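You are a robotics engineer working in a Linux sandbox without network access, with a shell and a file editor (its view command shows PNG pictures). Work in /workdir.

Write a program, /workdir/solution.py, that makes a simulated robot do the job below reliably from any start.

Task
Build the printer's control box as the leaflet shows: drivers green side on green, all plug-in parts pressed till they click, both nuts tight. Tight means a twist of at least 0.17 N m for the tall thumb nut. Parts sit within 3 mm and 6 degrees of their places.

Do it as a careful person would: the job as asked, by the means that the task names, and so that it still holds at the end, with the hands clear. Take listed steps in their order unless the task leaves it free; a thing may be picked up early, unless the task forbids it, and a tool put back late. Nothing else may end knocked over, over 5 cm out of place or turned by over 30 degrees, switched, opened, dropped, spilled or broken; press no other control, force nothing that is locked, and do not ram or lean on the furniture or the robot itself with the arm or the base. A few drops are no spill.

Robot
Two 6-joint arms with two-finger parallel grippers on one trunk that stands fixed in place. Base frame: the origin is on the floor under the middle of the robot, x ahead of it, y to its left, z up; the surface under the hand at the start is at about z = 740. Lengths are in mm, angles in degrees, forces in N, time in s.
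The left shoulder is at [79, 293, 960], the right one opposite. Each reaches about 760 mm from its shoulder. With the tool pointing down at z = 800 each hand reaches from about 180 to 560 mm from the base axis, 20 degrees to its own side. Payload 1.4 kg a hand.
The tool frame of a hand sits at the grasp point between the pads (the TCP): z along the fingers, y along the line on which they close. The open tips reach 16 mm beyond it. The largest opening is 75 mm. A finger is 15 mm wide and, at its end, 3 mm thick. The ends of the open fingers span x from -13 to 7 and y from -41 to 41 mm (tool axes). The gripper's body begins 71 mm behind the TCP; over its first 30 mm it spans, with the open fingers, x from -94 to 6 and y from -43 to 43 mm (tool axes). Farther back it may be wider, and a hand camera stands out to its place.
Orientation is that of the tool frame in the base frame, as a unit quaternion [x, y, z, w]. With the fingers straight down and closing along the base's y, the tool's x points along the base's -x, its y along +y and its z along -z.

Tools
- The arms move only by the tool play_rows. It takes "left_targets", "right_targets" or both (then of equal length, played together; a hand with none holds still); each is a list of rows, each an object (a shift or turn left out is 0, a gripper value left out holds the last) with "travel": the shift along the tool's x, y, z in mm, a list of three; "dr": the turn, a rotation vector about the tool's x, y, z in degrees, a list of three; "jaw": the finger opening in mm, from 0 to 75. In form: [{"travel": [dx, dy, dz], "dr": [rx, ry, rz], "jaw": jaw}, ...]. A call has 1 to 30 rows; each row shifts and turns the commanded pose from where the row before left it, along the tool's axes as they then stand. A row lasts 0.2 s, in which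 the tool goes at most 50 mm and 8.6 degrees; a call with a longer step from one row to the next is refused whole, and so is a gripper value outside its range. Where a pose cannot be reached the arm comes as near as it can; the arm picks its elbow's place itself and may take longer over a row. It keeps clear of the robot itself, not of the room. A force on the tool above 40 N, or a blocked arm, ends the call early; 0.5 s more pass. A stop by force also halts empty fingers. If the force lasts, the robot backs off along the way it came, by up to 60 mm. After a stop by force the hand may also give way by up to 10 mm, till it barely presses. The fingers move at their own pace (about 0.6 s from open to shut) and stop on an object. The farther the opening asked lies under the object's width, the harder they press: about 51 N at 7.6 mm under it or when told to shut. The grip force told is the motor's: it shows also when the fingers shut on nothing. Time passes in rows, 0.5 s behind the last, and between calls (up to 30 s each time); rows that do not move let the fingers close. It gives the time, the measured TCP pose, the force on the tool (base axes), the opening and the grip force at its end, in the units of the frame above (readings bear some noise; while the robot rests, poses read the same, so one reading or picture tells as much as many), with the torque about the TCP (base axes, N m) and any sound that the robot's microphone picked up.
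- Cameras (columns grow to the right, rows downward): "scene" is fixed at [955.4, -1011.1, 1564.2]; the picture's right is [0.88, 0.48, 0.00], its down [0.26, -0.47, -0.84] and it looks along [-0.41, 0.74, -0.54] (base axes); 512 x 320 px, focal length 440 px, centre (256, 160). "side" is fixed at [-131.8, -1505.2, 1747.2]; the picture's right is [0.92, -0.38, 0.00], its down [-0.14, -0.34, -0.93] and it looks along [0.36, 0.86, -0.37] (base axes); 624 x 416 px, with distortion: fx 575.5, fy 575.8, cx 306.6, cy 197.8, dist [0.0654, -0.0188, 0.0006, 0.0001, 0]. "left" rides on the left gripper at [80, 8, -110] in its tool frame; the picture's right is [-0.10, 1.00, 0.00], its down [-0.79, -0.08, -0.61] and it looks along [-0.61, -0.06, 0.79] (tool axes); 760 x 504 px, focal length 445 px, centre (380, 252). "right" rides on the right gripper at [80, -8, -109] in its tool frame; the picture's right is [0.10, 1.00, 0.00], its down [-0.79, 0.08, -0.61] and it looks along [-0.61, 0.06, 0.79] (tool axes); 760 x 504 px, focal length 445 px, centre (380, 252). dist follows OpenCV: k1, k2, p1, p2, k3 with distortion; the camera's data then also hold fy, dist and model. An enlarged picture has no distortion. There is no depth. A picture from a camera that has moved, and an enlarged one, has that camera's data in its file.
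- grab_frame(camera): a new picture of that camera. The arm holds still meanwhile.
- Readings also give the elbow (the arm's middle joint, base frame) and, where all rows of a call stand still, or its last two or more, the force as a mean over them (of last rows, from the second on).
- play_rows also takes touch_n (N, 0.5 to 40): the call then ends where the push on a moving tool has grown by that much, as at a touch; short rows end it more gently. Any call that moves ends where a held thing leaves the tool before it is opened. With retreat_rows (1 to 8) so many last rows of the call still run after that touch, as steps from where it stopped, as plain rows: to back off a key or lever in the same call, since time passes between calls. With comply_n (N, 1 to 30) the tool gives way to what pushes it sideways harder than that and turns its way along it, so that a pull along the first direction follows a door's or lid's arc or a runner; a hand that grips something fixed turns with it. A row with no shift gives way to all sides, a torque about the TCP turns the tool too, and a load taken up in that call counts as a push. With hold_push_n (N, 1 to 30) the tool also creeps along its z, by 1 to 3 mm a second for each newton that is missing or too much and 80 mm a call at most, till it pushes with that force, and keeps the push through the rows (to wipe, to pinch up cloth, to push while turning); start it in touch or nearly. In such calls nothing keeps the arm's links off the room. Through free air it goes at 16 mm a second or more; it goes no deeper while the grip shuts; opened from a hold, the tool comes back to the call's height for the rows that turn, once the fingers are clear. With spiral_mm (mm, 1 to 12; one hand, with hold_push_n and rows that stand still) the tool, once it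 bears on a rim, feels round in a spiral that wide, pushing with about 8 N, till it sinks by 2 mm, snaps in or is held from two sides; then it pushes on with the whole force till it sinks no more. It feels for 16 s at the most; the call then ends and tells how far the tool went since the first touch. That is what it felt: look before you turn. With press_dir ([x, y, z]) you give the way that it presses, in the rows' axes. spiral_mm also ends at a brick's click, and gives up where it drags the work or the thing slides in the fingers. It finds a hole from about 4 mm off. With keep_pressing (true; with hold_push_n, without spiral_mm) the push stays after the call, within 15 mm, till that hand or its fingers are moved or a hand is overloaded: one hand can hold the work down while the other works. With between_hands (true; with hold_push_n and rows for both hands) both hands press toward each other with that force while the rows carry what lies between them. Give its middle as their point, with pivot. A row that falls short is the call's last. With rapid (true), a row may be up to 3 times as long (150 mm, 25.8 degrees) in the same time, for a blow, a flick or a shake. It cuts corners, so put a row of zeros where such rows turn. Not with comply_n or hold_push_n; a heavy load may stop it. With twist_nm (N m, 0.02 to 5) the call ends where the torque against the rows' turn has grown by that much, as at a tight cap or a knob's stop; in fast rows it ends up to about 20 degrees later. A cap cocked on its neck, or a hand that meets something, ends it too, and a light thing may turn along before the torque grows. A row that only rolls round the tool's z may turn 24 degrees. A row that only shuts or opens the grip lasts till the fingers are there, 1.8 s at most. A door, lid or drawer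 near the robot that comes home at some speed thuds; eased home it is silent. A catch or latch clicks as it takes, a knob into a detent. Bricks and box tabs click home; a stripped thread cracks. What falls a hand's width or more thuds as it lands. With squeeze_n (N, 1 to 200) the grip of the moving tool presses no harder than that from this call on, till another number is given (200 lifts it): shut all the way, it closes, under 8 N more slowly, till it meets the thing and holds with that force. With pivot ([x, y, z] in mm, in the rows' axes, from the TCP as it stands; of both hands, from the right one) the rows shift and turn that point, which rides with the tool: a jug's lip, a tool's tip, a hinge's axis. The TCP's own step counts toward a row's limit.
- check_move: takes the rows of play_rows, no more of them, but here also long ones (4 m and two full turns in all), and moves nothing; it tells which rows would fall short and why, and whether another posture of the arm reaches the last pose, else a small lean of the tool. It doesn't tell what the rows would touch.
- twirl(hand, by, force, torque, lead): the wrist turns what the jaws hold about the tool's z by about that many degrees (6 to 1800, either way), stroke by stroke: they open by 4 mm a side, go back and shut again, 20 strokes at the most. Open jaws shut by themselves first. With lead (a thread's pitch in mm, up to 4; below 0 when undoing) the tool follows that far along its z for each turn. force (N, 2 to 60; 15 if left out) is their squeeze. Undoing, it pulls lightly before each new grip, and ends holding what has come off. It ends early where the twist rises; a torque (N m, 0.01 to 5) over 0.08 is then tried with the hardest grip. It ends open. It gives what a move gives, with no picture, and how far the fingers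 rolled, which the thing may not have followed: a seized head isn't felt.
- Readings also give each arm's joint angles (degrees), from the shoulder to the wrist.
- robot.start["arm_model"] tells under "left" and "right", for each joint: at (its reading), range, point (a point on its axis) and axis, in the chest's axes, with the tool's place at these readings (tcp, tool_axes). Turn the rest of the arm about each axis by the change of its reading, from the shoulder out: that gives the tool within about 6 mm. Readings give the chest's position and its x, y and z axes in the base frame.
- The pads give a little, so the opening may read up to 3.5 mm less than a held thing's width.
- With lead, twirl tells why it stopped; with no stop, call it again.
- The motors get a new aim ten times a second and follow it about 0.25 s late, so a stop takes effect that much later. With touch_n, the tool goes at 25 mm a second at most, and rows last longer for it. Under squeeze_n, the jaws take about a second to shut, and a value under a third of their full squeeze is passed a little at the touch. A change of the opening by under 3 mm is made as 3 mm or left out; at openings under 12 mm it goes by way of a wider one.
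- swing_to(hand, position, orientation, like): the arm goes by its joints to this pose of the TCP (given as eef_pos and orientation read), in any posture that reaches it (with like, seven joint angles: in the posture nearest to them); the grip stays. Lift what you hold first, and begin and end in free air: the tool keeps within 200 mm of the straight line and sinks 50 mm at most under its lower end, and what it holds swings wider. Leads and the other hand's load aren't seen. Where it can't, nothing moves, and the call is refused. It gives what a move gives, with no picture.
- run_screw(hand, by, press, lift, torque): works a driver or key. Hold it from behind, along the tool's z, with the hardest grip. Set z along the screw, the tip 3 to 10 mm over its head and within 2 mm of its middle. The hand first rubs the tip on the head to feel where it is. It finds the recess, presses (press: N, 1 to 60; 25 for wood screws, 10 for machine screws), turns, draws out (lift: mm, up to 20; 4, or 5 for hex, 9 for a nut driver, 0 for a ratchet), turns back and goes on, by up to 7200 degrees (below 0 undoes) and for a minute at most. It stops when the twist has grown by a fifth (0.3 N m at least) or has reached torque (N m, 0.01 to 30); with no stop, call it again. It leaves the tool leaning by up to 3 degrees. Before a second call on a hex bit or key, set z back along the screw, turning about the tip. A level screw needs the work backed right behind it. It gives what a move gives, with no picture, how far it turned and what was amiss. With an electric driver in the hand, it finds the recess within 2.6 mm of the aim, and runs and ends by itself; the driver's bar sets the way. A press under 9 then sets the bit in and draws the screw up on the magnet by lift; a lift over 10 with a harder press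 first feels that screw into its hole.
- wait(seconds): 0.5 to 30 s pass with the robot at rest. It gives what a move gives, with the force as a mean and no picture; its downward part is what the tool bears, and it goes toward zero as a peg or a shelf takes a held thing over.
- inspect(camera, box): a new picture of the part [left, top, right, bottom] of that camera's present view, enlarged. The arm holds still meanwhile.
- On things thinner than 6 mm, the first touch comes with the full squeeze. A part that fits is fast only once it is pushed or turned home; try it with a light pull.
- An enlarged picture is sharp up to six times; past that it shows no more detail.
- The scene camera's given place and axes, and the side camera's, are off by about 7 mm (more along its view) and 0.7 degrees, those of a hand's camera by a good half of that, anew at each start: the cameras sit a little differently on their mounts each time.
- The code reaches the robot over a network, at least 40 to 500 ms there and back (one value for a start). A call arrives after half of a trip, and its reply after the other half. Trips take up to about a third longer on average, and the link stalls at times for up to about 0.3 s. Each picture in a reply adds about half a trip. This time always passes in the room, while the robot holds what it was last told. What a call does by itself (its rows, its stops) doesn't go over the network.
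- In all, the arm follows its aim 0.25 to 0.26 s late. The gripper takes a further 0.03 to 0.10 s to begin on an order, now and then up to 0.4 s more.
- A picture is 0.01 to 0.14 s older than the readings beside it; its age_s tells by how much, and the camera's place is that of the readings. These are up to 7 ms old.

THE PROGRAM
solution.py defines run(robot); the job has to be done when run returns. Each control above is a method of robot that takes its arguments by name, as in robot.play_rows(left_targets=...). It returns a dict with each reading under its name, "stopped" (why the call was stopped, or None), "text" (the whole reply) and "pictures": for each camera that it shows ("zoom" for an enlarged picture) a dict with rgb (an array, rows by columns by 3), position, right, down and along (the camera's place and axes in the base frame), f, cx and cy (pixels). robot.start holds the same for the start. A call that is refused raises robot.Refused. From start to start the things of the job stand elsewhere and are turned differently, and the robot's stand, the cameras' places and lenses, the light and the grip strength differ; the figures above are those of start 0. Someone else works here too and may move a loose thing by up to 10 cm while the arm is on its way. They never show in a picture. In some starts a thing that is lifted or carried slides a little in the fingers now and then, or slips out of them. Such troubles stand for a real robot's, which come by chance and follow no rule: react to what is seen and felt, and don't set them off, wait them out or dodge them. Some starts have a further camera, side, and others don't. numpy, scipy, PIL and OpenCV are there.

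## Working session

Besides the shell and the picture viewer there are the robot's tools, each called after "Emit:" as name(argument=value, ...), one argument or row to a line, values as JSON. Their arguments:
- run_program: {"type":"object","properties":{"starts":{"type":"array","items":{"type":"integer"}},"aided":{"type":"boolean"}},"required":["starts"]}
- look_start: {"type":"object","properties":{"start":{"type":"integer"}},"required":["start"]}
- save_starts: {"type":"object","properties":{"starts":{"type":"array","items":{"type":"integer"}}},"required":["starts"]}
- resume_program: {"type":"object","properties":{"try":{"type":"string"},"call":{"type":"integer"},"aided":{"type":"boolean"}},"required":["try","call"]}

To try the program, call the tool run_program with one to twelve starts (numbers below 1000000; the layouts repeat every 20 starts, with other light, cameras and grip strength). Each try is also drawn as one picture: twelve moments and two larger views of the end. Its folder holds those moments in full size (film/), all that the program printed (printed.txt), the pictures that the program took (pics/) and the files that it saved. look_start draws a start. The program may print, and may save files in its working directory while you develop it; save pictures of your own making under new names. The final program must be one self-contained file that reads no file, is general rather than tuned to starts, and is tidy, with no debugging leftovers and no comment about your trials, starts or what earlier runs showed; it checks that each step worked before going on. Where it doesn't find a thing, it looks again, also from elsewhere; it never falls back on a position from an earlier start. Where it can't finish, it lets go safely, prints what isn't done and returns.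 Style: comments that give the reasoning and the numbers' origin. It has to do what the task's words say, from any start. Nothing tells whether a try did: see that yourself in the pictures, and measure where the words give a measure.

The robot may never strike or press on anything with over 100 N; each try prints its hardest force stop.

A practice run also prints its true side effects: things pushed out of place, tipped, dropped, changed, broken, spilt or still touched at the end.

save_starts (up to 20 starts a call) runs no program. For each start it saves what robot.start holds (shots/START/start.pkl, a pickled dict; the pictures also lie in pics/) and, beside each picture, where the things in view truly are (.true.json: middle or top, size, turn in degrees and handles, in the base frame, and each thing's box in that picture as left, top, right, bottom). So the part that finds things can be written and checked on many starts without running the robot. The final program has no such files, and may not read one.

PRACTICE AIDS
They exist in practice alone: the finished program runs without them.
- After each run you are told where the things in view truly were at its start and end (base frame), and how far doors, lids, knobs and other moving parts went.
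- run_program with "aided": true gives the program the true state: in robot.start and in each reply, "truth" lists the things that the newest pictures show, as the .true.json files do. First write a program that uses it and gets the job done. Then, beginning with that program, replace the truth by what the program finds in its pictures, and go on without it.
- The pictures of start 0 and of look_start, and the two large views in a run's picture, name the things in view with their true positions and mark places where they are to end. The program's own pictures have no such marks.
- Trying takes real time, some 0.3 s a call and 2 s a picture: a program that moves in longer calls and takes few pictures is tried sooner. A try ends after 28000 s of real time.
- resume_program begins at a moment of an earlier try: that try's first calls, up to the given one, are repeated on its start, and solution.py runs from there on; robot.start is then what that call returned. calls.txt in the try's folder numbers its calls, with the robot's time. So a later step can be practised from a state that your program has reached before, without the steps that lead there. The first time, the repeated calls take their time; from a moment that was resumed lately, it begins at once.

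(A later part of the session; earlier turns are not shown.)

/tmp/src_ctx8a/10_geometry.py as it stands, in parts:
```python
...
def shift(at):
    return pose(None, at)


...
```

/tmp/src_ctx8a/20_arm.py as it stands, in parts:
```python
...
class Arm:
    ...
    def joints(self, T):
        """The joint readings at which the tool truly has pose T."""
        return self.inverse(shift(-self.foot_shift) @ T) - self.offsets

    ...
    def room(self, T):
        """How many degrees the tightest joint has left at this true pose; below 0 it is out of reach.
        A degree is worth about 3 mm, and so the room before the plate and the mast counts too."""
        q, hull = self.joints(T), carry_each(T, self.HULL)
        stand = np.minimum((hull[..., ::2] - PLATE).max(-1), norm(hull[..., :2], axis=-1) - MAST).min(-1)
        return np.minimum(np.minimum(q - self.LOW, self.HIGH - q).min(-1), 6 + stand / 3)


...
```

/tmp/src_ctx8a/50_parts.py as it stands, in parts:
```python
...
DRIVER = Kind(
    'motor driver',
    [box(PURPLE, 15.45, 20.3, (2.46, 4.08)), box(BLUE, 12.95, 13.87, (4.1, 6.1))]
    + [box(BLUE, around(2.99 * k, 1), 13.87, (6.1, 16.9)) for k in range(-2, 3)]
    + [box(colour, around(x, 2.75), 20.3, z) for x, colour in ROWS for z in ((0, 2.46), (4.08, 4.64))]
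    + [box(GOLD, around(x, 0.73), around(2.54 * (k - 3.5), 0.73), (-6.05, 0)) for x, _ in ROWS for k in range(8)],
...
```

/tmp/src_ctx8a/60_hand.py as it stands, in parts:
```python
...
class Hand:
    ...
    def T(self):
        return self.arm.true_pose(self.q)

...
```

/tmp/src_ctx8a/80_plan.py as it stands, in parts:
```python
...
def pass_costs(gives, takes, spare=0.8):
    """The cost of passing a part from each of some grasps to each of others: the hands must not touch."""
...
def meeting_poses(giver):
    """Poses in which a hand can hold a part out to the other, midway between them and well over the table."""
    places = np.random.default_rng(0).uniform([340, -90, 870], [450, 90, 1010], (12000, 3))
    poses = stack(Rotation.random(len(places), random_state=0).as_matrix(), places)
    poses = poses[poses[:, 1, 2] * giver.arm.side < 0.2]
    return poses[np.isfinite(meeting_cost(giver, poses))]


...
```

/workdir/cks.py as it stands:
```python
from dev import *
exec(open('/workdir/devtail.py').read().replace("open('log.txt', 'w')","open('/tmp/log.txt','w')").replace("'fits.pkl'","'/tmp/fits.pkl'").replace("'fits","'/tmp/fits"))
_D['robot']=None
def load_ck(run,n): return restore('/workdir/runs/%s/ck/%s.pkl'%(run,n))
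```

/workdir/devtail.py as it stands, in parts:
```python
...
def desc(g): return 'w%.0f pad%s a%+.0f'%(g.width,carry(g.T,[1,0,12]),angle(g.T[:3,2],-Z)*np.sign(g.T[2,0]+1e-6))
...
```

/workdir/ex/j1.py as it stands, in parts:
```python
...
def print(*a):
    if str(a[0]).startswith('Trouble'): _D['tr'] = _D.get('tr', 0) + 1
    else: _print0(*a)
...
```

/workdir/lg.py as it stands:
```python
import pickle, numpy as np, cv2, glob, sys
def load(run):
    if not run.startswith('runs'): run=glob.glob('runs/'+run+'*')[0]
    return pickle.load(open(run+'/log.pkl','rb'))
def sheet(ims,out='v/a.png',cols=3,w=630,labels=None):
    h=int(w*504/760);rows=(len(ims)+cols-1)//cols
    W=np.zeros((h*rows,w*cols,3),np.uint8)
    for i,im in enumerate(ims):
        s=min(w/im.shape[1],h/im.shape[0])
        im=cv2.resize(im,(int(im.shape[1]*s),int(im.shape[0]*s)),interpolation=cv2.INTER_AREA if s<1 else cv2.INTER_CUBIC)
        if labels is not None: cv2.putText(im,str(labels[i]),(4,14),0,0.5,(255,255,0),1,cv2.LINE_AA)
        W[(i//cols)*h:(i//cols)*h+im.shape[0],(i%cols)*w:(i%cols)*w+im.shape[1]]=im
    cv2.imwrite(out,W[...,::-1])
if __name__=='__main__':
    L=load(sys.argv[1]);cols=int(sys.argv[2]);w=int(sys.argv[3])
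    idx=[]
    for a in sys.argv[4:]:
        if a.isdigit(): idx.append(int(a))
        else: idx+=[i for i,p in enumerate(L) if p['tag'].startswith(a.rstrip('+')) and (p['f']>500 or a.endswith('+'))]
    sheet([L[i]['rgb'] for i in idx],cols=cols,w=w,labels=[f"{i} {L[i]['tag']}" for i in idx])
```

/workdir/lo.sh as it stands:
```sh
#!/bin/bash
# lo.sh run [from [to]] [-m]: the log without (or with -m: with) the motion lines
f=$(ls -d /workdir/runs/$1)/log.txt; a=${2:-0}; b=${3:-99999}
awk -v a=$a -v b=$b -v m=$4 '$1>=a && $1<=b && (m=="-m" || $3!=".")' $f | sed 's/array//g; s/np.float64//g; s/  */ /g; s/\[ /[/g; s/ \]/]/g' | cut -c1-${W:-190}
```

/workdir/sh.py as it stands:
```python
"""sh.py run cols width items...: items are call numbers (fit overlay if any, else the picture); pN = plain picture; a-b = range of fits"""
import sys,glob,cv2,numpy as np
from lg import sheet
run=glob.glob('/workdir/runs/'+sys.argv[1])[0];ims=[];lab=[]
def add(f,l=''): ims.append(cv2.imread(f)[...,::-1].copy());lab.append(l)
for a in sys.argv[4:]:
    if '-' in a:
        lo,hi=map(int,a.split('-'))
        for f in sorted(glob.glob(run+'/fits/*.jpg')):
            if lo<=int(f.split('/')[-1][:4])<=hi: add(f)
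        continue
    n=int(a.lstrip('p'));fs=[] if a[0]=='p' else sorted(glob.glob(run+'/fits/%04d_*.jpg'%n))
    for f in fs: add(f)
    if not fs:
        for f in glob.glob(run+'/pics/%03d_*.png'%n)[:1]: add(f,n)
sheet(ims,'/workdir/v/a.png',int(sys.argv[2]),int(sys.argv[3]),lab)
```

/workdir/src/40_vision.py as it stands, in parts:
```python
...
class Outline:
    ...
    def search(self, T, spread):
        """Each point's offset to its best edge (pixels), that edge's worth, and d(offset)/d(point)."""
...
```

```bash
cd /workdir && W=420 ./lo.sh 022_start2 156 167 -m; W=150 ./lo.sh 022_start2 171 345 | grep -v identify | cut -c1-140 | awk 'NR>19' | grep -v holding | head -30
```

```text
 156 370 . l 1 d [0 0 0] [0] {'squeeze_n': 200} at [378.5 -236.6 778.7] F [-1.4 2.8 1.6] w 14.7 
 157 371 . l 4 d [-17.8 -0.3 -17.6] at [377.7 -235.7 799.3] F [1.3 -2.2 -0.3] w 14.7 
 158 373 . l 3 d [-47.1 -1.2 -47.] at [378.2 -235.5 867.] F [-1.2 1.1 -0.7] w 14.7 
 159 373 holding w15 pad[0.1 1.5 1.3] a+135 finish inf onward 12.0
 159 373 pass 15.2 w14 pad[0. 0. 12.] a-15 [448.1 64.9 953.] [-1. -66.8 -74.4]
 160 382 . l 30 d [16.5 109.4 -228.2] at [436.7 18.2 940.4] F [0.1 -1. 0.4] w 14.7 
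 161 384 . l 7 d [-26.4 9.8 -38.6] at [445.7 64.5 952.6] F [-0.3 -0.6 -0.9] w 14.7 
 163 393 . l 7 d [1.4 0. 0.1] at [446.2 62.9 956.1] F [-1.8 -0.2 -0.3] w 14.7 
 165 406 . r 30 d [-225.7 77.1 192.3] at [390.9 -93.1 915.7] F [-0.3 0. 1.] w 75.0 
 166 408 . r 8 d [-29.9 22.6 110.5] at [439.9 5.3 840.4] F [0.8 -1. 1.9] w 75.0 
 167 410 . r 1 d [0 0 0] [21.869999999999997] at [439.4 6.5 840.1] F [0.8 0. 0.7] w 21.3 
 259 724 pass 56.3 w20 pad[-0.4 0. -0.4] a-45 [424. -8.3 990.7] [-24. -81.2 -53.2]
 268 761 measure r motor driver OK q0.41 a0.73 n494 moved(tool) [-4.3 7.7 2.3] [-1. -0.3 -0.4] vs truth [5.2 -5.4 7.7] yaw 161/161 tilt 78/7
 270 763 measure r motor driver OK q0.38 a0.78 n297 moved(tool) [-0.2 -1.1 -0.7] [1. -0.1 1.] vs truth [4.7 -6.1 6.8] yaw 160/161 tilt 78/79
 273 766 measure r motor driver OK q0.58 a0.86 n295 moved(tool) [0.8 -0.4 0.8] [-0. 6.2 0.2] vs truth [5. -5.1 6.1] yaw 166/161 tilt 78/79 v
 282 786 pass 31.3 w15 pad[0. -0.4 0.4] a+135 [448.8 -32.5 943.1] [-14.3 89.1 -43.1]
 289 810 measure l motor driver OK q0.37 a0.52 n444 moved(tool) [0.6 -3.3 0.1] [1.5 -0.2 -1.2] vs truth [0.1 -4.9 1.5] yaw -66/-65 tilt 102/
 292 813 measure l motor driver BAD q0.34 a0.42 n335 moved(tool) [0. 0.4 0.3] [0.1 0.1 -0.] vs truth [0.3 -5.1 1.1] yaw -66/-65 tilt 102/103
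 295 816 measure l motor driver BAD q0.29 a0.34 n326 moved(tool) [-0.9 0.5 0.6] [0.2 0.3 -0.2] vs truth [1.1 -4.6 1.] yaw -65/-65 tilt 102/1
 296 819 TROUBLE the motor driver is not where it was
 299 822 pass 37.7 w15 pad[0. -0.4 0.4] a+135 [448.8 -32.5 943.1] [-14.3 89.1 -43.1]
 307 844 measure l motor driver OK q0.33 a0.55 n458 moved(tool) [2.1 -3.9 -1.] [1.8 0.1 -1.5] vs truth [-1.3 -4.6 0.8] yaw -70/-67 tilt 105/
 310 847 measure l motor driver BAD q0.27 a0.34 n269 moved(tool) [-0.3 -0.3 0.8] [1.5 0.5 -0.4] vs truth [-0.5 -5.1 0.9] yaw -71/-67 tilt 10
 313 850 measure l motor driver BAD q0.22 a0.27 n357 moved(tool) [-0.5 0. 0.9] [0.6 0.8 -0.5] vs truth [-0.4 -4.9 0.6] yaw -69/-67 tilt 105/
 314 853 TROUBLE the motor driver is not where it was
 317 856 pass 43.6 w15 pad[0. -0.4 0.4] a+135 [448.8 -32.5 943.1] [-14.3 89.1 -43.1]
 324 877 measure l motor driver BAD q0.33 a0.48 n380 moved(tool) [1.1 -3.5 0.8] [2.1 0.3 -1.6] vs truth [1. -5. 0.1] yaw -73/-67 tilt 107/10
 327 880 measure l motor driver BAD q0.28 a0.29 n407 moved(tool) [2.7 -3.1 -3.1] [1.6 0.1 -0.8] vs truth [-2.7 -3.2 0.8] yaw -75/-67 tilt 10
 328 883 TROUBLE the motor driver is not where it was
 331 886 pass 49.7 w15 pad[0. -0.4 0.4] a+135 [448.8 -32.5 943.1] [-14.3 89.1 -43.1]
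 338 906 measure l motor driver BAD q0.29 a0.34 n480 moved(tool) [-0.7 -3. -0.5] [1.4 0.1 -1.6] vs truth [1.3 -2.7 0.3] yaw -70/-67 tilt 106
 340 909 measure l motor driver OK q0.27 a0.52 n419 moved(tool) [1.9 -3.3 -1.] [1.8 0.3 -1.3] vs truth [-1. -4.2 0.4] yaw -72/-67 tilt 106/1
 343 912 measure l motor driver BAD q0.26 a0.35 n362 moved(tool) [-0.8 -0.5 0.7] [1.1 0.4 -1.2] vs truth [0.1 -4.3 0.8] yaw -70/-67 tilt 104
 344 915 TROUBLE the motor driver is not where it was
```

```bash
cd /workdir && python sh.py 022_start2 3 500 289 292 295 307 310 324; sed -n 164,170p runs/022_start2/calls.txt | cut -c1-300; grep "^ 168 " runs/022_start2/log.txt | cut -c100-; ls runs/022_start2/film | head -20 | tr '\n' ' '
```

```text
164 393.3 s inspect
165 406.1 s play_rows
166 408.5 s play_rows
167 409.9 s play_rows
168 410.9 s play_rows
169 412.0 s play_rows
170 413.2 s play_rows
hand out of reach, approached as far as the arm can: row 1 (row 1: joint 4, 6 at its end (1 is at the shoulder); short by 11.0 mm and 4.0 degrees)
00_0s.png 01_65s.png 02_124s.png 03_212s.png 04_349s.png 05_547s.png 06_850s.png 07_1050s.png 08_1294s.png 09_1605s.png 10_1978s.png 11_2327s.png 
```

View /workdir/v/a.png

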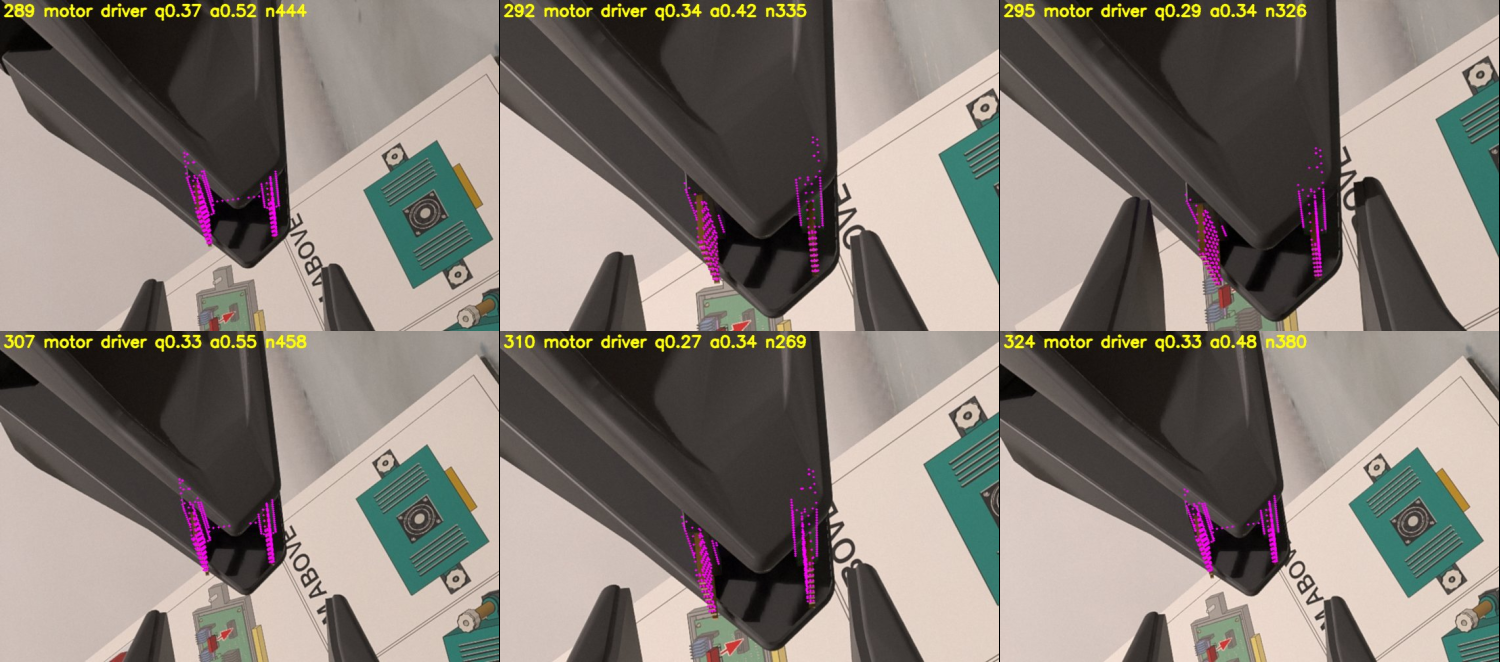

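```bash
cd /workdir && export OMP_NUM_THREADS=1 && python - <<'E'
from cks import *
job=load_ck('022_start2',140);l,r=job.bench.hands
P=meeting_poses(l);T=P[norm(P[:,:3,3]-[448.1,64.9,953],axis=1).argmin()]
for g in DRIVER.grasps:
  if desc(g).startswith('w15') and desc(g).endswith('a+135'):
    for t in DRIVER.grasps:
      if desc(t).startswith('w14') and desc(t).endswith('a-15'):
        U=T@inv(g.T)@t.T
        if r.arm.room(U)>-5: print(U[:3,3],U[:3,2],r.arm.joints(U),r.arm.joints(U@shift(-45*Z)),pass_costs([g],[t]),l.arm.joints(T))
print(r.arm.offsets,l.arm.offsets)
print([ (j['range']) for j in pickle.load(open('shots/2/start.pkl','rb'))['arm_model']['right']['joints']])
E
W=175 ./lo.sh 022_start2 707 830 | grep -v "identify.*BAD" | sed 's/moved(tool)//; s/measure //' | awk 'NR<4 || NR>14' | head -48
```

```text
[440.7  33.7 943.1] [0.1 1.  0. ] [  27.4   46.3  123.   -76.5   33.1 -105.6] [  21.5   44.8  128.9  -81.4   27.2 -105.1] [[10.1]] [13.7 30.6 87.  49.6 51.2 81.7]
[437.   35.3 941.7] [0.6 0.8 0.2] [ 28.   49.2 122.6 -88.9  62.8  81.1] [ 24.6  48.9 131.8 -98.2  59.6  81.9] [[10.1]] [13.7 30.6 87.  49.6 51.2 81.7]
[437.   35.3 941.7] [0.6 0.8 0.2] [ 28.   49.2 122.6 -88.9  62.8  81.1] [ 24.6  48.9 131.8 -98.2  59.6  81.9] [[10.1]] [13.7 30.6 87.  49.6 51.2 81.7]
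[440.7  33.7 943.1] [0.1 1.  0. ] [  27.4   46.3  123.   -76.5   33.1 -105.6] [  21.5   44.8  128.9  -81.4   27.2 -105.1] [[10.1]] [13.7 30.6 87.  49.6 51.2 81.7]
[-0.6  1.7  0.4 -7.5  0.8 -2.3] [-0.6  0.2  0.4  1.3 -2.  -4.7]
 707 1626 l terminal block OK q0.52 a0.91 n179  [-0.3 1.2 -4.2] [-0.6 -0.9 -0.3] vs truth [0. -1.7 -3.3] yaw -78/103 tilt 1/0 
 707 1626 sits terminal block 2.0 0.4 [0.1 0.4 -2.] [-0.1 0.1 0.4]
 707 1626 == checkpoint 707 done 6
 758 1738 l fuse OK q0.48 a0.87 n61  [0. 1.7 -1.5] [-1.1 0.3 0.1] vs truth [1.8 -4. 1.6] yaw -43/142 tilt 86/86 
 761 1742 l fuse OK q0.50 a0.93 n60  [-0.8 0.2 1.5] [-0.4 0.3 -0.5] vs truth [1.2 -5.6 1.8] yaw -37/142 tilt 86/86 
 764 1745 l fuse OK q0.56 a0.93 n61  [-0.4 0. 0.2] [0. 0.5 -0.1] vs truth [0.8 -5.9 1.8] yaw -36/142 tilt 86/86 
 773 1760 holding w19 pad[0.2 -0.4 9.8] a-0 finish 0.0 onward 35.5
 773 1760 == checkpoint 773 holding fuse
 776 1770 l fuse OK q0.46 a0.97 n66  [0.1 0.1 -0.1] [0.1 -0.1 0.] vs truth [1.4 -1.4 -4.8] yaw 102/-79 tilt 1/0 
 777 1770 l card OK q0.50 a0.85 n571  [-0.7 -0.3 1.7] [-0.3 -0.2 -0.] vs truth [-0.1 -1.3 -3.6] yaw 102/102 tilt 1/0 
 779 1776 l fuse OK q0.28 a0.96 n66  [0. 0.1 -0.1] [0. 0.3 -0.] vs truth [1.1 -1.2 -4.4] yaw 102/-78 tilt 1/0 
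 780 1776 l card OK q0.50 a0.86 n477  [0.5 0.4 -0.] [-0.2 -0.1 0.] vs truth [-0.7 -1. -3.5] yaw 102/102 tilt 0/0 
 782 1781 l fuse OK q0.26 a0.94 n66  [0.1 -0. -0.1] [0. -0.7 -0.] vs truth [0.4 -1.8 -4.7] yaw 102/-78 tilt 0/0 
 783 1781 l card OK q0.50 a0.85 n451  [0. -0.6 0.1] [0.1 0. -0.] vs truth [-0.6 -1.6 -3.7] yaw 102/102 tilt 0/0 
 783 1781 aim 7 0.6 off [0.4 -0.4 14.9] [-0.4 0.1 0.1]
 784 1786 aim 5.7 0.6 off [0.1 0.6 12.] [-0.3 0.1 -0.1]
 785 1786 l fuse BAD q0.23 a0.90 n70  [0.3 0.1 0.1] [0. 2.3 -0.] vs truth [0.2 -2.2 -4.6] yaw 102/-78 tilt 2/0 
 786 1786 TROUBLE the fuse has turned in the left hand
 789 1796 holding w19 pad[-0. -4.4 9.4] a+64 finish inf onward 44.6
 789 1796 pass 45.0 w5 pad[-0.5 0. 0.1] a+150 [439.8 51.7 886.4] [50.5 -69.3 -51.5]
 795 1810 r fuse BAD q0.09 a0.74 n99  [5.9 4.1 3.3] [0.6 0.2 -0.] vs truth [-1.5 -4.2 3.8] yaw 45/-141 tilt 122/58 
 798 1813 r fuse BAD q0.10 a0.74 n97  [6.8 4.9 3.8] [0.6 0.1 -0.6] vs truth [-2.6 -3.7 4.] yaw 45/-141 tilt 123/58 
 799 1815 TROUBLE the fuse is not where it was
 802 1818 holding w19 pad[-0.2 -4.2 9.2] a+63 finish inf onward 50.9
 802 1818 pass 51.3 w5 pad[-0.5 0. 0.1] a+150 [439.8 51.7 886.4] [50.5 -69.3 -51.5]
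 808 1833 r fuse BAD q0.07 a0.65 n129  [1.5 0.2 0.8] [0.3 0. -0.4] vs truth [3.1 -5.7 2.1] yaw 42/-142 tilt 122/59 
 811 1836 r fuse BAD q0.09 a0.72 n126  [3.1 0.9 2.5] [0.3 -0. -0.1] vs truth [1.1 -4.4 1.6] yaw 42/-142 tilt 122/59 
 812 1838 TROUBLE the fuse is not where it was
 815 1841 holding w19 pad[0.3 -0.1 10.4] a-0 finish 0.0 onward 43.9
 815 1841 == checkpoint 815 holding fuse
 818 1851 l fuse OK q0.64 a0.98 n65  [0.1 0. -0.1] [0.3 0.3 -0.5] vs truth [1.6 -1.4 -5.4] yaw 102/-78 tilt 1/0 
 819 1851 l card OK q0.48 a0.86 n779  [-0.9 0.5 -0.1] [0.1 0. -0.1] vs truth [0.1 -0.9 -3.6] yaw 102/102 tilt 0/0 
 821 1857 l fuse OK q0.33 a0.96 n66  [0.2 0.1 -0.3] [0.1 0.3 -0.] vs truth [0.5 -2.5 -5.2] yaw 102/-78 tilt 1/1 
 822 1857 l card OK q0.50 a0.85 n470  [1.2 -0.9 0.2] [-0.1 -0. 0.2] vs truth [-0.9 -2. -3.8] yaw 102/102 tilt 0/0 
 824 1863 l fuse OK q0.26 a0.94 n66  [0.1 -0. -0.1] [0. -0.7 -0.1] vs truth [0.6 -2.2 -4.7] yaw 102/-78 tilt 0/1 
 825 1863 l card OK q0.49 a0.85 n462  [0.2 -0.2 0.] [-0. 0. 0.1] vs truth [-1. -2.3 -3.8] yaw 102/102 tilt 0/0 
 825 1863 aim 7 0.8 off [0.8 0.1 13.] [-0.4 0. 0.4]
 826 1868 aim 5.7 0.5 off [0.4 -0.3 11.6] [-0.3 0.1 0.4]
 827 1868 l fuse BAD q0.25 a0.93 n66  [0.1 0. -0.2] [0. -0.1 -0.] vs truth [0.9 -2.5 -4.8] yaw 102/-78 tilt 0/0 
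 828 1868 TROUBLE the fuse has turned in the left handTraceback (most recent call last):
  File "<stdin>", line 11, in <module>
KeyError: 'joints'
```

```bash
cd /workdir && python sh.py 022_start2 3 500 776 779 782 785 786 795 798 814 827
```

```text
(no output)
```

View /workdir/v/a.png

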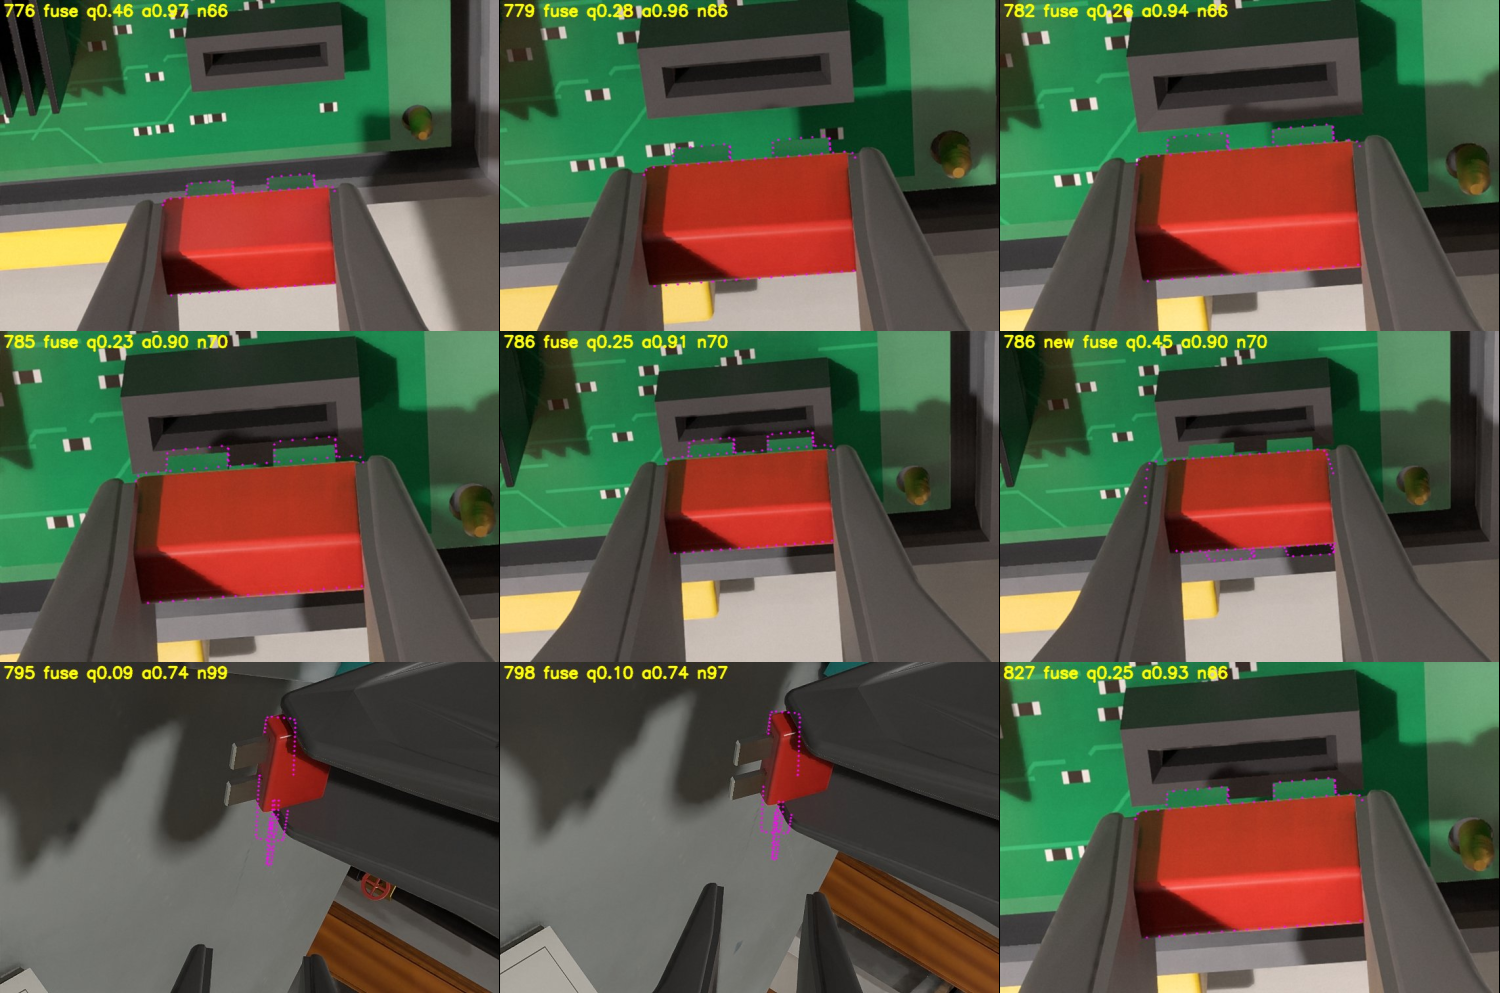

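```bash
cd /workdir && W=175 ./lo.sh 022_start0 835 875 | grep -v "identify.*BAD" | sed 's/moved(tool)//; s/measure //; s/thumb //' | head -30;  python sh.py 022_start0 4 380 846-873 919-922; W=260 ./lo.sh 022_start0 638 640 -m | tail -3; cat ev.py
```

```text
 840 1474 l nut OK q0.63 a0.95 n194  [1.7 -2. -1.1] [0.2 0.5 -0.2] vs truth [0.1 3.1 -5.4] yaw -76/-71 tilt 70/70 
 842 1482 l nut OK q0.56 a0.96 n193  [1.6 1.3 1.5] [-0.2 0.1 0.3] vs truth [-0.7 0.6 -5.6] yaw -76/-71 tilt 70/70 
 845 1485 l nut OK q0.56 a0.96 n193  [-1.4 -0.3 -0.9] [0.1 -0.1 -0.1] vs truth [-0.8 2.3 -5.8] yaw -76/-71 tilt 70/70 
 853 1494 holding w24 pad[0.1 -0.4 39.1] a-30 finish 6.9 onward 21.6
 853 1494 == checkpoint 853 holding nut
 855 1501 l nut OK q0.50 a0.49 n193  [-0.1 0. 0.2] [-0.5 0.3 0.3] vs truth [2.1 2.5 -3.5] yaw -151/-137 tilt 2/2 
 856 1501 l hood OK q0.81 a0.64 n389  [0.1 0.4 0.5] [-0.4 -0.4 0.4] vs truth [0.8 3.1 -2.6] yaw -152/-151 tilt 1/0 
 858 1507 l nut BAD q0.46 a0.46 n191  [-0.2 -0. 0.2] [-0.5 0.7 -0.8] vs truth [1.8 2.8 -3.8] yaw -151/-137 tilt 2/1 
 859 1507 TROUBLE the nut has turned in the left hand
 862 1520 holding w24 pad[1.1 13.4 47.5] a+41 finish inf onward 21.7
 862 1520 pass 22.0 w14 pad[0. -1. 7.] a+90 [443.6 -8.3 884.9] [44.1 -74.4 -50.2]
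 869 1542 r nut BAD q0.10 a0.05 n120  [1.1 5.5 1.4] [0.1 -0.1 -0.4] vs truth [33.2 18.5 7.] yaw -118/173 tilt 88/44 
 872 1545 r nut BAD q0.11 a0.00 n126  [1.3 -1.6 -0.3] [0.5 0.1 0.6] vs truth [30. 12.8 3.8] yaw -119/173 tilt 87/44 
 873 1548 TROUBLE the nut is not where it was
 639 1147 . r 2 d [-2.2 0.2 -0.7] at [368.8 14.7 895.7] F [-0.5 0.8 -0.1] w 13.8 stopped in row 2 (left hand): the held thing left the tool; the commanded pose is now the measured one stopped in row 2 (left hand): the held thing left the tool; the commanded po
 640 1148 . r 5 d [1.3 0.9 -45.1] at [329.4 -2.9 911.4] F [1.4 0.1 -0.5] w 13.8 
 640 1148 TROUBLE the right hand was stopped: stopped in row 2 (left hand): the held thing left the tool; the commanded pose is now the measured one
"""ev.py kind runs...: redo the wide fits of a kind and compare tilts with the truth in the log"""
import sys,re; sys.path.insert(0,'/workdir')
from off import *
kind=sys.argv[1];bad=0;n=0;qs=[]
for run in sys.argv[2:]:
  for d in sorted(glob.glob('runs/'+run)):
    run=d.split('/')[1];log={}
    for l in open(d+'/log.txt'):
        m=re.search(r'^ *(\d+) .*(measure|identify) . %s .*vs truth \[(.*?)\] yaw (\S+)/(\S+) tilt (\d+)/(\d+)'%kind,l)
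        if m and norm(np.float64(m[3].split()))<25: log[int(m[1])]=(int(m[6]),int(m[7]))
    for r in records(run):
        if r['shape']==kind and r['n'] in log and (r['fn']=='recognise' or r['doubt'][1]>=8):
            F,vs=redo(r);e=r['views'][0]['eye'];a,t=log[r['n']];new=a+angle((e@F.T)[:3,2],Z)-angle((e@r['out'])[:3,2],Z);n+=1;qs.append((F.quality,F.agreement))
            if max(abs(new-t),abs(a-t))>7: print(run,r['n'],r['fn'],'true %d old %d new %.0f'%(t,a,new),'q %.2f>%.2f a %.2f>%.2f'%(r['q'],F.quality,r['a'],F.agreement),'<<<' if abs(new-t)>7 else '')
            bad+=abs(new-t)>7
print(bad,'bad of',n,np.percentile(qs,[5,50],axis=0))
```

View /workdir/v/a.png

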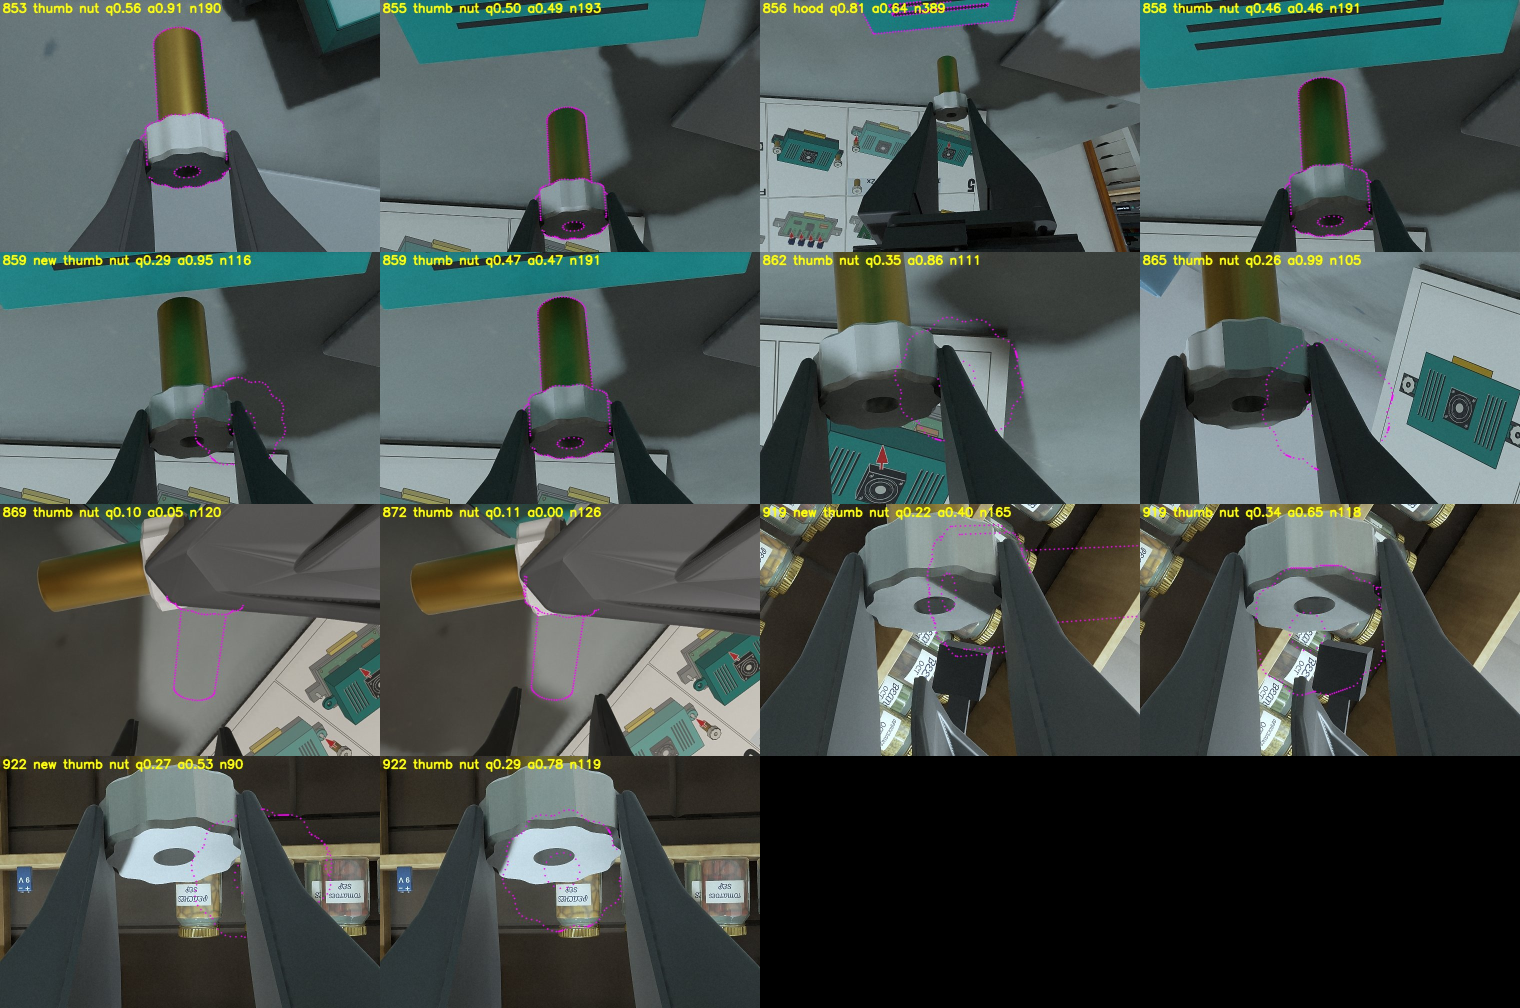

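```bash
cd /workdir && f(){ sed 's/moved(tool)//; s/measure //; s/thumb //; s/terminal block/term/; s/.press_dir.: \[[^]]*\]//'; }; W=300 ./lo.sh 022_start6 496 509 -m | f | cut -c1-170; echo; W=170 ./lo.sh 022_start2 1030 1038 | f | tail -7;  echo; W=170 ./lo.sh 022_start1 1190 1204 | f | tail -12; grep -h "force" runs/022_start[46]/log.txt | f | cut -c1-250;  grep -h "sits" runs/022_start*/log.txt | f | awk '{printf "%s %s %s %s| ", $4,$5,$6,($5=="driver"?$7:"")}' | sed 's/motor driver/d/g'
```

```text
 496 968 l term OK q0.40 a0.86 n127  [-0. -0. 0.] [0. 0. -0.] vs truth [1.8 2. -0.2] yaw -142/-142 tilt 1/0 
 497 968 l card OK q0.47 a0.75 n668  [-0.5 0.7 0.9] [-0.1 0.2 -0.2] vs truth [1.9 1.9 -0.7] yaw 38/38 tilt 1/0 
 497 968 aim 3 0.3 off [-0.1 0.2 10.9] [-0. 0.2 -0.]
 498 973 . l 8 d [0 0 0] {'hold_push_n': 4, } at [377.9 57.4 780.2] F [-0.4 -0.6 3.] w 10.1 
 499 973 l term OK q0.41 a0.86 n101  [-0.3 -0. 0.3] [0. -0.6 -0.] vs truth [1.9 2.3 -1.6] yaw -142/-142 tilt 1/0 
 500 973 l card OK q0.44 a0.75 n441  [0.3 0.3 0.3] [-0.1 0. 0.] vs truth [1.6 2. -1.] yaw 38/38 tilt 1/0 
 500 973 peck 0 term 0.9 1.1 off [-0.7 0.4 1.] [0.1 0.8 -0.] votes 0.00
 500 973 == checkpoint 500 inserted term
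 501 979 . l 5 d [0 0 0] {'hold_push_n': 12, } at [377.4 57.7 779.1] F [-1.1 0.5 12.4] w 10.1 
 502 980 . l 5 d [0 0 0] {'hold_push_n': 19, } at [377.3 57.9 778.4] F [-3.4 -0.1 19.2] w 10.1 
 503 982 . l 5 d [0 0 0] {'hold_push_n': 25, } at [377.2 57.7 777.7] F [-2.4 0.8 25.] w 10.1 
 504 984 . l 5 d [0 0 0] {'hold_push_n': 30, } at [375.4 58.9 775.5] F [-3.5 1.1 29.4] w 10.1 heard: snap
 505 985 . l 5 d [0 0 0] {'hold_push_n': 2, } at [377.5 56.4 780.8] F [-1. 0.2 0.5] w 10.1 stopped in row 5 (left hand): the force on the tool passed its limit at 40 N (t
 506 986 . l 1 d [0 0 0] [19.1] at [377.6 56.4 780.8] F [-0.7 0.1 0.5] w 19.2 stops so far: 1, the hardest at 40 N
 507 988 . l 5 d [-0.2 0.2 -45.] at [368.2 51.2 821.8] F [0.3 0.9 -0.2] w 19.2 stops so far: 1, the hardest at 40 N
 508 988 l card OK q0.46 a0.74 n456  [1. -1.7 -1.8] [0.2 0.1 -0.1] vs truth [0.5 -0.2 0.4] yaw 38/38 tilt 1/0 
 509 988 l term OK q0.47 a0.95 n192  [-2.2 -4.1 -4.7] [0.4 -0.8 -0.5] vs truth [2.5 1.2 -1.2] yaw -142/-142 tilt 1/0 
 509 988 sits term 1.9 1.4 [-1.8 -0. -0.3] [-0.2 1.4 0.1]
 509 988 == checkpoint 509 done 6
 509 988 pick fuse 45.4 left [335.2 -174.5 749.2] w19 pad[0.1 -3.4 8.1] a-90

1032 2304 l hood OK q0.73 a0.95 n572  [0.1 0. 0.] [-0. 0. -0.] vs truth [1. -1.6 -3.8] yaw -78/102 tilt 1/2 
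1033 2304 l case OK q0.43 a1.00 n98  [-0.4 0.2 1.5] [-0.1 -0. 0.] vs truth [-0.4 -1.1 3.8] yaw 102/102 tilt 1/0 
1033 2304 peck 0 hood 1.6 3.3 off [1. 1.2 2.9] [0.2 -0.3 0.1] votes 0.00
1033 2304 == checkpoint 1033 inserted hood
1038 2315 l hood OK q0.77 a0.96 n583  [0.1 -0.8 8.7] [-0.4 1.8 -0.1] vs truth [0.2 -2.5 -2.6] yaw -78/103 tilt 1/0 
1038 2315 sits hood 6.1 1.6 [1.6 0.3 -5.8] [-1.6 0.1 0.2]
1038 2315 TROUBLE the hood does not sit in its place

1190 2568 aim 3 0.9 off [0. 0.7 19.] [-0. 0. -0.2]
1192 2572 l hood OK q0.71 a0.90 n603  [0. -0. 0.] [0. -0. 0.] vs truth [2.9 3.7 -5.6] yaw -112/68 tilt 3/2 
1193 2572 l case OK q0.49 a0.98 n84  [-0.2 -0.1 0.3] [-0. 0.2 -0.] vs truth [2.5 3.2 -4.5] yaw 68/68 tilt 3/0 
1193 2572 peck 0 hood 0.5 2.2 off [-0.4 0.3 2.1] [0.3 -0. -0.1] votes 0.00
1193 2572 == checkpoint 1193 inserted hood
1198 2582 l hood OK q0.72 a0.92 n608  [0.2 -0.9 1.4] [0.2 -2.5 0.2] vs truth [2.3 3. -4.] yaw -112/68 tilt 0/0 
1198 2582 sits hood 1.5 2.8 [0.6 1.2 0.7] [2.8 -0.2 -0.2]
1198 2582 TROUBLE the hood does not sit in its place
1202 2589 identify l hood OK [394.5 104.2 766.] q0.77 a0.95 n658 low 9 vs truth [4.3 -1.5 -3.3] yaw 67/68 tilt 1/0
1202 2589 pick hood 0.0 left [399.3 96.5 772.7] w40 pad[-0. -0. 40.] a+0
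1204 2594 l card BAD q0.00 a0.00 n0  [0. 0. 0.] [0. 0. 0.] vs truth [2.6 3.8 -6.] yaw 68/68 tilt 3/0 
1204 2594 TROUBLE the case is not where it was
 600   1024    .  r 1 d [0 0 0] [26.8]  at [ 585.6 -197.5  822.9] F [-3.8 -0.6  5.5] w 63.4 stopped in row 1 (right hand): the force on the tool passed its limit at 40 N (the readings are from after the stop); the commanded pose is now the measured o
 505    985    .  l 5 d [0 0 0]  {'hold_push_n': 2, } at [377.5  56.4 780.8] F [-1.   0.2  0.5] w 10.1 stopped in row 5 (left hand): the force on the tool passed its limit at 40 N (the readings are from after the stop); the commanded pose is now the 
card 1.3 0.3 | d 0.2 0.2| d 0.8 0.5| d 0.9 0.4| d 0.5 0.4| term 0.6 0.4 | fuse 1.6 1.9 | hood 2.0 0.7 | card 0.5 0.1 | d 1.2 0.6| d 0.4 0.5| hood 1.5 2.8 | card 0.8 0.2 | d 0.3 0.6| d 0.3 0.2| d 0.1 0.3| d 0.3 0.5| term 2.0 0.4 | hood 6.1 1.6 | card 0.8 0.4 | d 0.2 0.5| d 0.3 0.3| d 0.4 0.4| d 0.5 0.5| term 3.1 0.9 | fuse 1.3 1.6 | hood 2.0 0.4 | card 0.5 0.2 | d 0.3 0.4| d 0.1 0.1| d 0.5 0.2| d 0.1 0.4| fuse 1.3 1.1 | hood 1.8 0.7 | card 0.5 0.1 | d 0.2 0.6| d 0.2 0.1| d 0.6 0.7| d 0.2 0.2| term 2.8 0.9 | fuse 0.9 0.1 | hood 2.2 0.4 | card 0.5 0.2 | d 1.2 0.3| d 0.1 0.5| d 0.5 0.5| d 0.1 0.4| term 1.9 1.4 | fuse 2.5 0.2 | hood 2.3 0.1 | card 0.7 0.2 | d 0.1 0.2| d 0.3 0.2| d 0.2 0.4| d 0.1 0.7| term 1.9 0.5 | fuse 1.3 0.2 | hood 1.6 0.5 | 
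```

```bash
cd /workdir && f(){ sed 's/moved(tool)//; s/measure //; s/thumb //; s/terminal block/term/; s/motor //; s/.press_dir.: \[[^]]*\]//'; }; W=300 ./lo.sh 022_start1 730 772 -m | f | grep -v "OK\|BAD" | cut -c1-175 | awk 'NR<17 || NR>26'; python - <<'E'
import re,glob
for f in sorted(glob.glob('/workdir/runs/022_start*/log.txt')):
    ls=[l for l in open(f) if ' . ' in l];o=[]
    for i,l in enumerate(ls):
        if 'snap' in l:
            g=lambda l:(float(re.search(r' at \[(.*?)\]',l)[1].split()[2]),float(re.search(r' F \[(.*?)\]',l)[1].split()[2]))
            a,b,c=g(l),g(ls[i+1]),g(ls[i+2]);o.append('%.0f>%.0f>%.0f(%+.1f)'%(a[1],b[1],c[1],b[0]-a[0]))
    print(' '.join(o))
E
```

```text
 730 1650 . l 2 d [0.4 0.9 -1.3] at [414.6 -208.4 777.5] F [-0.1 0.1 0.1] w 19.1 
 731 1651 . l 2 d [-1.7 -1.8 4.6] at [415.6 -206.5 773.1] F [-1.4 1.1 1.9] w 19.1 
 732 1652 . l 1 d [0 0 0] [0] {'squeeze_n': 200} at [416.3 -206.7 773.9] F [-1. 1.3 0.] w 13.0 
 733 1654 . l 4 d [14.7 2.2 -20.1] at [416.1 -204.7 792.1] F [-0.1 0.3 0.] w 13.0 
 734 1655 . l 3 d [24.1 -10.6 -40.9] at [408.7 -191.6 838.8] F [-0.1 -0.5 -0.7] w 13.0 
 735 1655 holding w14 pad[3.4 -0.1 13.5] a-60 finish inf onward 20.1
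 735 1655 pass 20.7 w15 pad[0. -0.4 0.2] a+120 [439.3 -84.2 880.8] [83.1 -46.7 -30.3]
 736 1665 . l 30 d [37.7 -1. -24.7] at [422.4 -148.3 865.5] F [7.9 -16. 2.6] w 13.0 
 737 1672 . l 30 d [-18.1 38.8 -12.5] at [471.9 -142.7 891.6] F [4.4 -6.8 3.3] w 13.0 stopped in row 30 (left hand): the arm was blocked; the commanded pose is now the measure
 737 1672 TROUBLE the left hand was stopped: stopped in row 30 (left hand): the arm was blocked; the commanded pose is now the measured one
 738 1674 . l 3 d [-4.4 17.3 -3.] at [460.2 -128.9 891.4] F [-0.9 1.3 -1.1] w 13.0 stops so far: 1
 739 1675 . l 2 d [-0. -0. 0.] at [460.3 -128.3 890.4] F [-0.3 0.7 -0.5] w 13.0 stops so far: 1
 740 1675 holding w14 pad[3.3 -0. 13.5] a-60 finish inf onward 20.1
 740 1675 pass 20.6 w15 pad[0. -0.4 0.2] a+120 [439.3 -84.2 880.8] [83.1 -46.7 -30.3]
 741 1682 . l 22 d [-21.7 36.3 -21.7] at [455.3 -122.2 873.3] F [9.1 -13.7 4.3] w 13.0 stops so far: 1
 743 1690 . r 26 d [-313.5 98.8 292.3] at [505.7 -170.1 820.2] F [2.1 -1.6 9.1] w 73.8 stopped in row 23 (right hand): the force on the tool passed its limit at 58 N (the read
 753 1715 . r 2 d [-2.4 -2.7 3.4] at [398.4 -79.2 980.5] F [0.1 -1.1 -1.4] w 28.8 stops so far: 2, the hardest at 58 N
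 755 1718 . r 3 d [-15.7 5.4 27.1] at [401.6 -51. 997.1] F [0.3 0. -0.1] w 28.8 stops so far: 2, the hardest at 58 N
 757 1720 . r 2 d [-0.3 -1.4 13.3] at [406. -38.2 999.7] F [-0.7 -1. 0.] w 28.8 stops so far: 2, the hardest at 58 N
 758 1722 . r 2 d [1.7 -1.3 -0.3] at [408.4 -39.2 997.7] F [-0.5 -0.5 -0.6] w 28.8 stops so far: 2, the hardest at 58 N
 760 1724 . r 2 d [0. 0.9 4.9] at [410. -34.5 996.7] F [-1.1 -0.2 0.4] w 28.8 stops so far: 2, the hardest at 58 N
 761 1725 . r 2 d [-1.1 0.9 -0.] at [409. -32.7 997.2] F [0.6 0.9 0.2] w 28.8 stops so far: 2, the hardest at 58 N
 762 1727 . r 2 d [-0.7 -0.7 -1.4] at [409.9 -35.5 998.1] F [0.5 0.9 -0.5] w 28.8 stops so far: 2, the hardest at 58 N
 763 1728 . r 2 d [0.3 1.2 4.9] at [409. -31.9 998.2] F [0.9 -0.4 0.7] w 28.8 stops so far: 2, the hardest at 58 N
 764 1729 . r 2 d [0.3 -0.9 1.8] at [410.9 -30.3 998.8] F [-0.3 -0.3 -0.4] w 28.8 stops so far: 2, the hardest at 58 N
 765 1735 . r 1 d [0 0 0] [0] {'squeeze_n': 200} at [411. -30. 997.5] F [-0.5 -1.7 -0.6] w 20.9 stops so far: 2, the hardest at 58 N
 766 1741 . l 1 d [0 0 0] [21.869999999999997] at [417.2 -10.3 994.] F [0.8 0.4 -0.6] w 13.7 stops so far: 2, the hardest at 58 N
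 767 1743 . l 6 d [-0.7 1.3 -59.9] at [417.7 11.4 1029.4] F [-4.2 -10.8 -1.] w 14.0 stopped in row 6 (left hand): the force on the tool passed its limit at 40 N (the readings 
 767 1743 TROUBLE the left hand was stopped: stopped in row 6 (left hand): the force on the tool passed its limit at 40 N (the readings are from after the stop) (hand on the o
 768 1745 . r 4 d [-25. -2.3 3.4] at [408.8 -16.8 1041.6] F [3.9 6.7 -3.8] w 21.6 stops so far: 3, the hardest at 58 N
 769 1746 . r 2 d [-0. -0. -0.] at [408.7 -16.7 1041.6] F [3.2 7.3 -4.] w 21.6 stops so far: 3, the hardest at 58 N
 770 1746 holding w20 pad[-2.7 1.7 1.2] a+142 finish inf onward 14.4
 770 1746 pass 15.5 w13 pad[0. 0. 12.] a-15 [448.8 -32.5 943.1] [-14.3 89.1 -43.1]
 771 1750 . l 19 d [-56.3 407.1 -150.2] at [401.9 32.2 1045.8] F [-3.6 4.7 0.1] w 11.5 stopped in row 4 (left hand): the force on the tool passed its limit at 47 N (the readin
 771 1750 TROUBLE the left hand was stopped: stopped in row 4 (left hand): the force on the tool passed its limit at 47 N (the readings are from after the stop) (hand on the o
 772 1752 . r 4 d [-25. -2.3 3.] at [398.3 -6.9 1060.6] F [1. -2.7 -3.5] w 19.8 stops so far: 4, the hardest at 58 N
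18>4>1(+2.0) 17>7>-0(+2.4) 19>4>2(+1.6) 19>4>1(+2.8) 11>2>2(+1.0) 18>3>0(+3.0)
20>2>2(+2.0) 11>4>0(+0.7)
20>3>1(+2.5) 12>3>1(+1.1) 18>3>2(+2.2) 20>2>1(+1.7) 19>4>4(+3.2)
12>3>1(+1.2) 9>8>0(+1.4) 19>5>3(+3.0) 10>0>1(+1.8) 19>4>2(+2.5) 18>3>2(+3.2)
20>4>2(+2.2) 21>5>2(+2.3) 19>3>2(+2.1) 13>3>2(+1.1) 18>1>-1(+2.1)
18>5>1(+1.9) 10>3>-0(+1.1) 20>4>2(+2.1) 19>4>2(+2.6) 18>1>2(+1.6) 18>4>-1(+2.3)
20>2>2(+2.0) 20>1>1(+2.1) 9>5>2(+1.5) 20>1>1(+2.0) 29>0>0(+5.3) 19>3>1(+2.8)
20>2>2(+1.5) 13>3>-1(+1.3) 19>5>1(+1.8) 12>1>1(+1.5) 19>2>0(+1.5) 16>1>2(+2.9)
```

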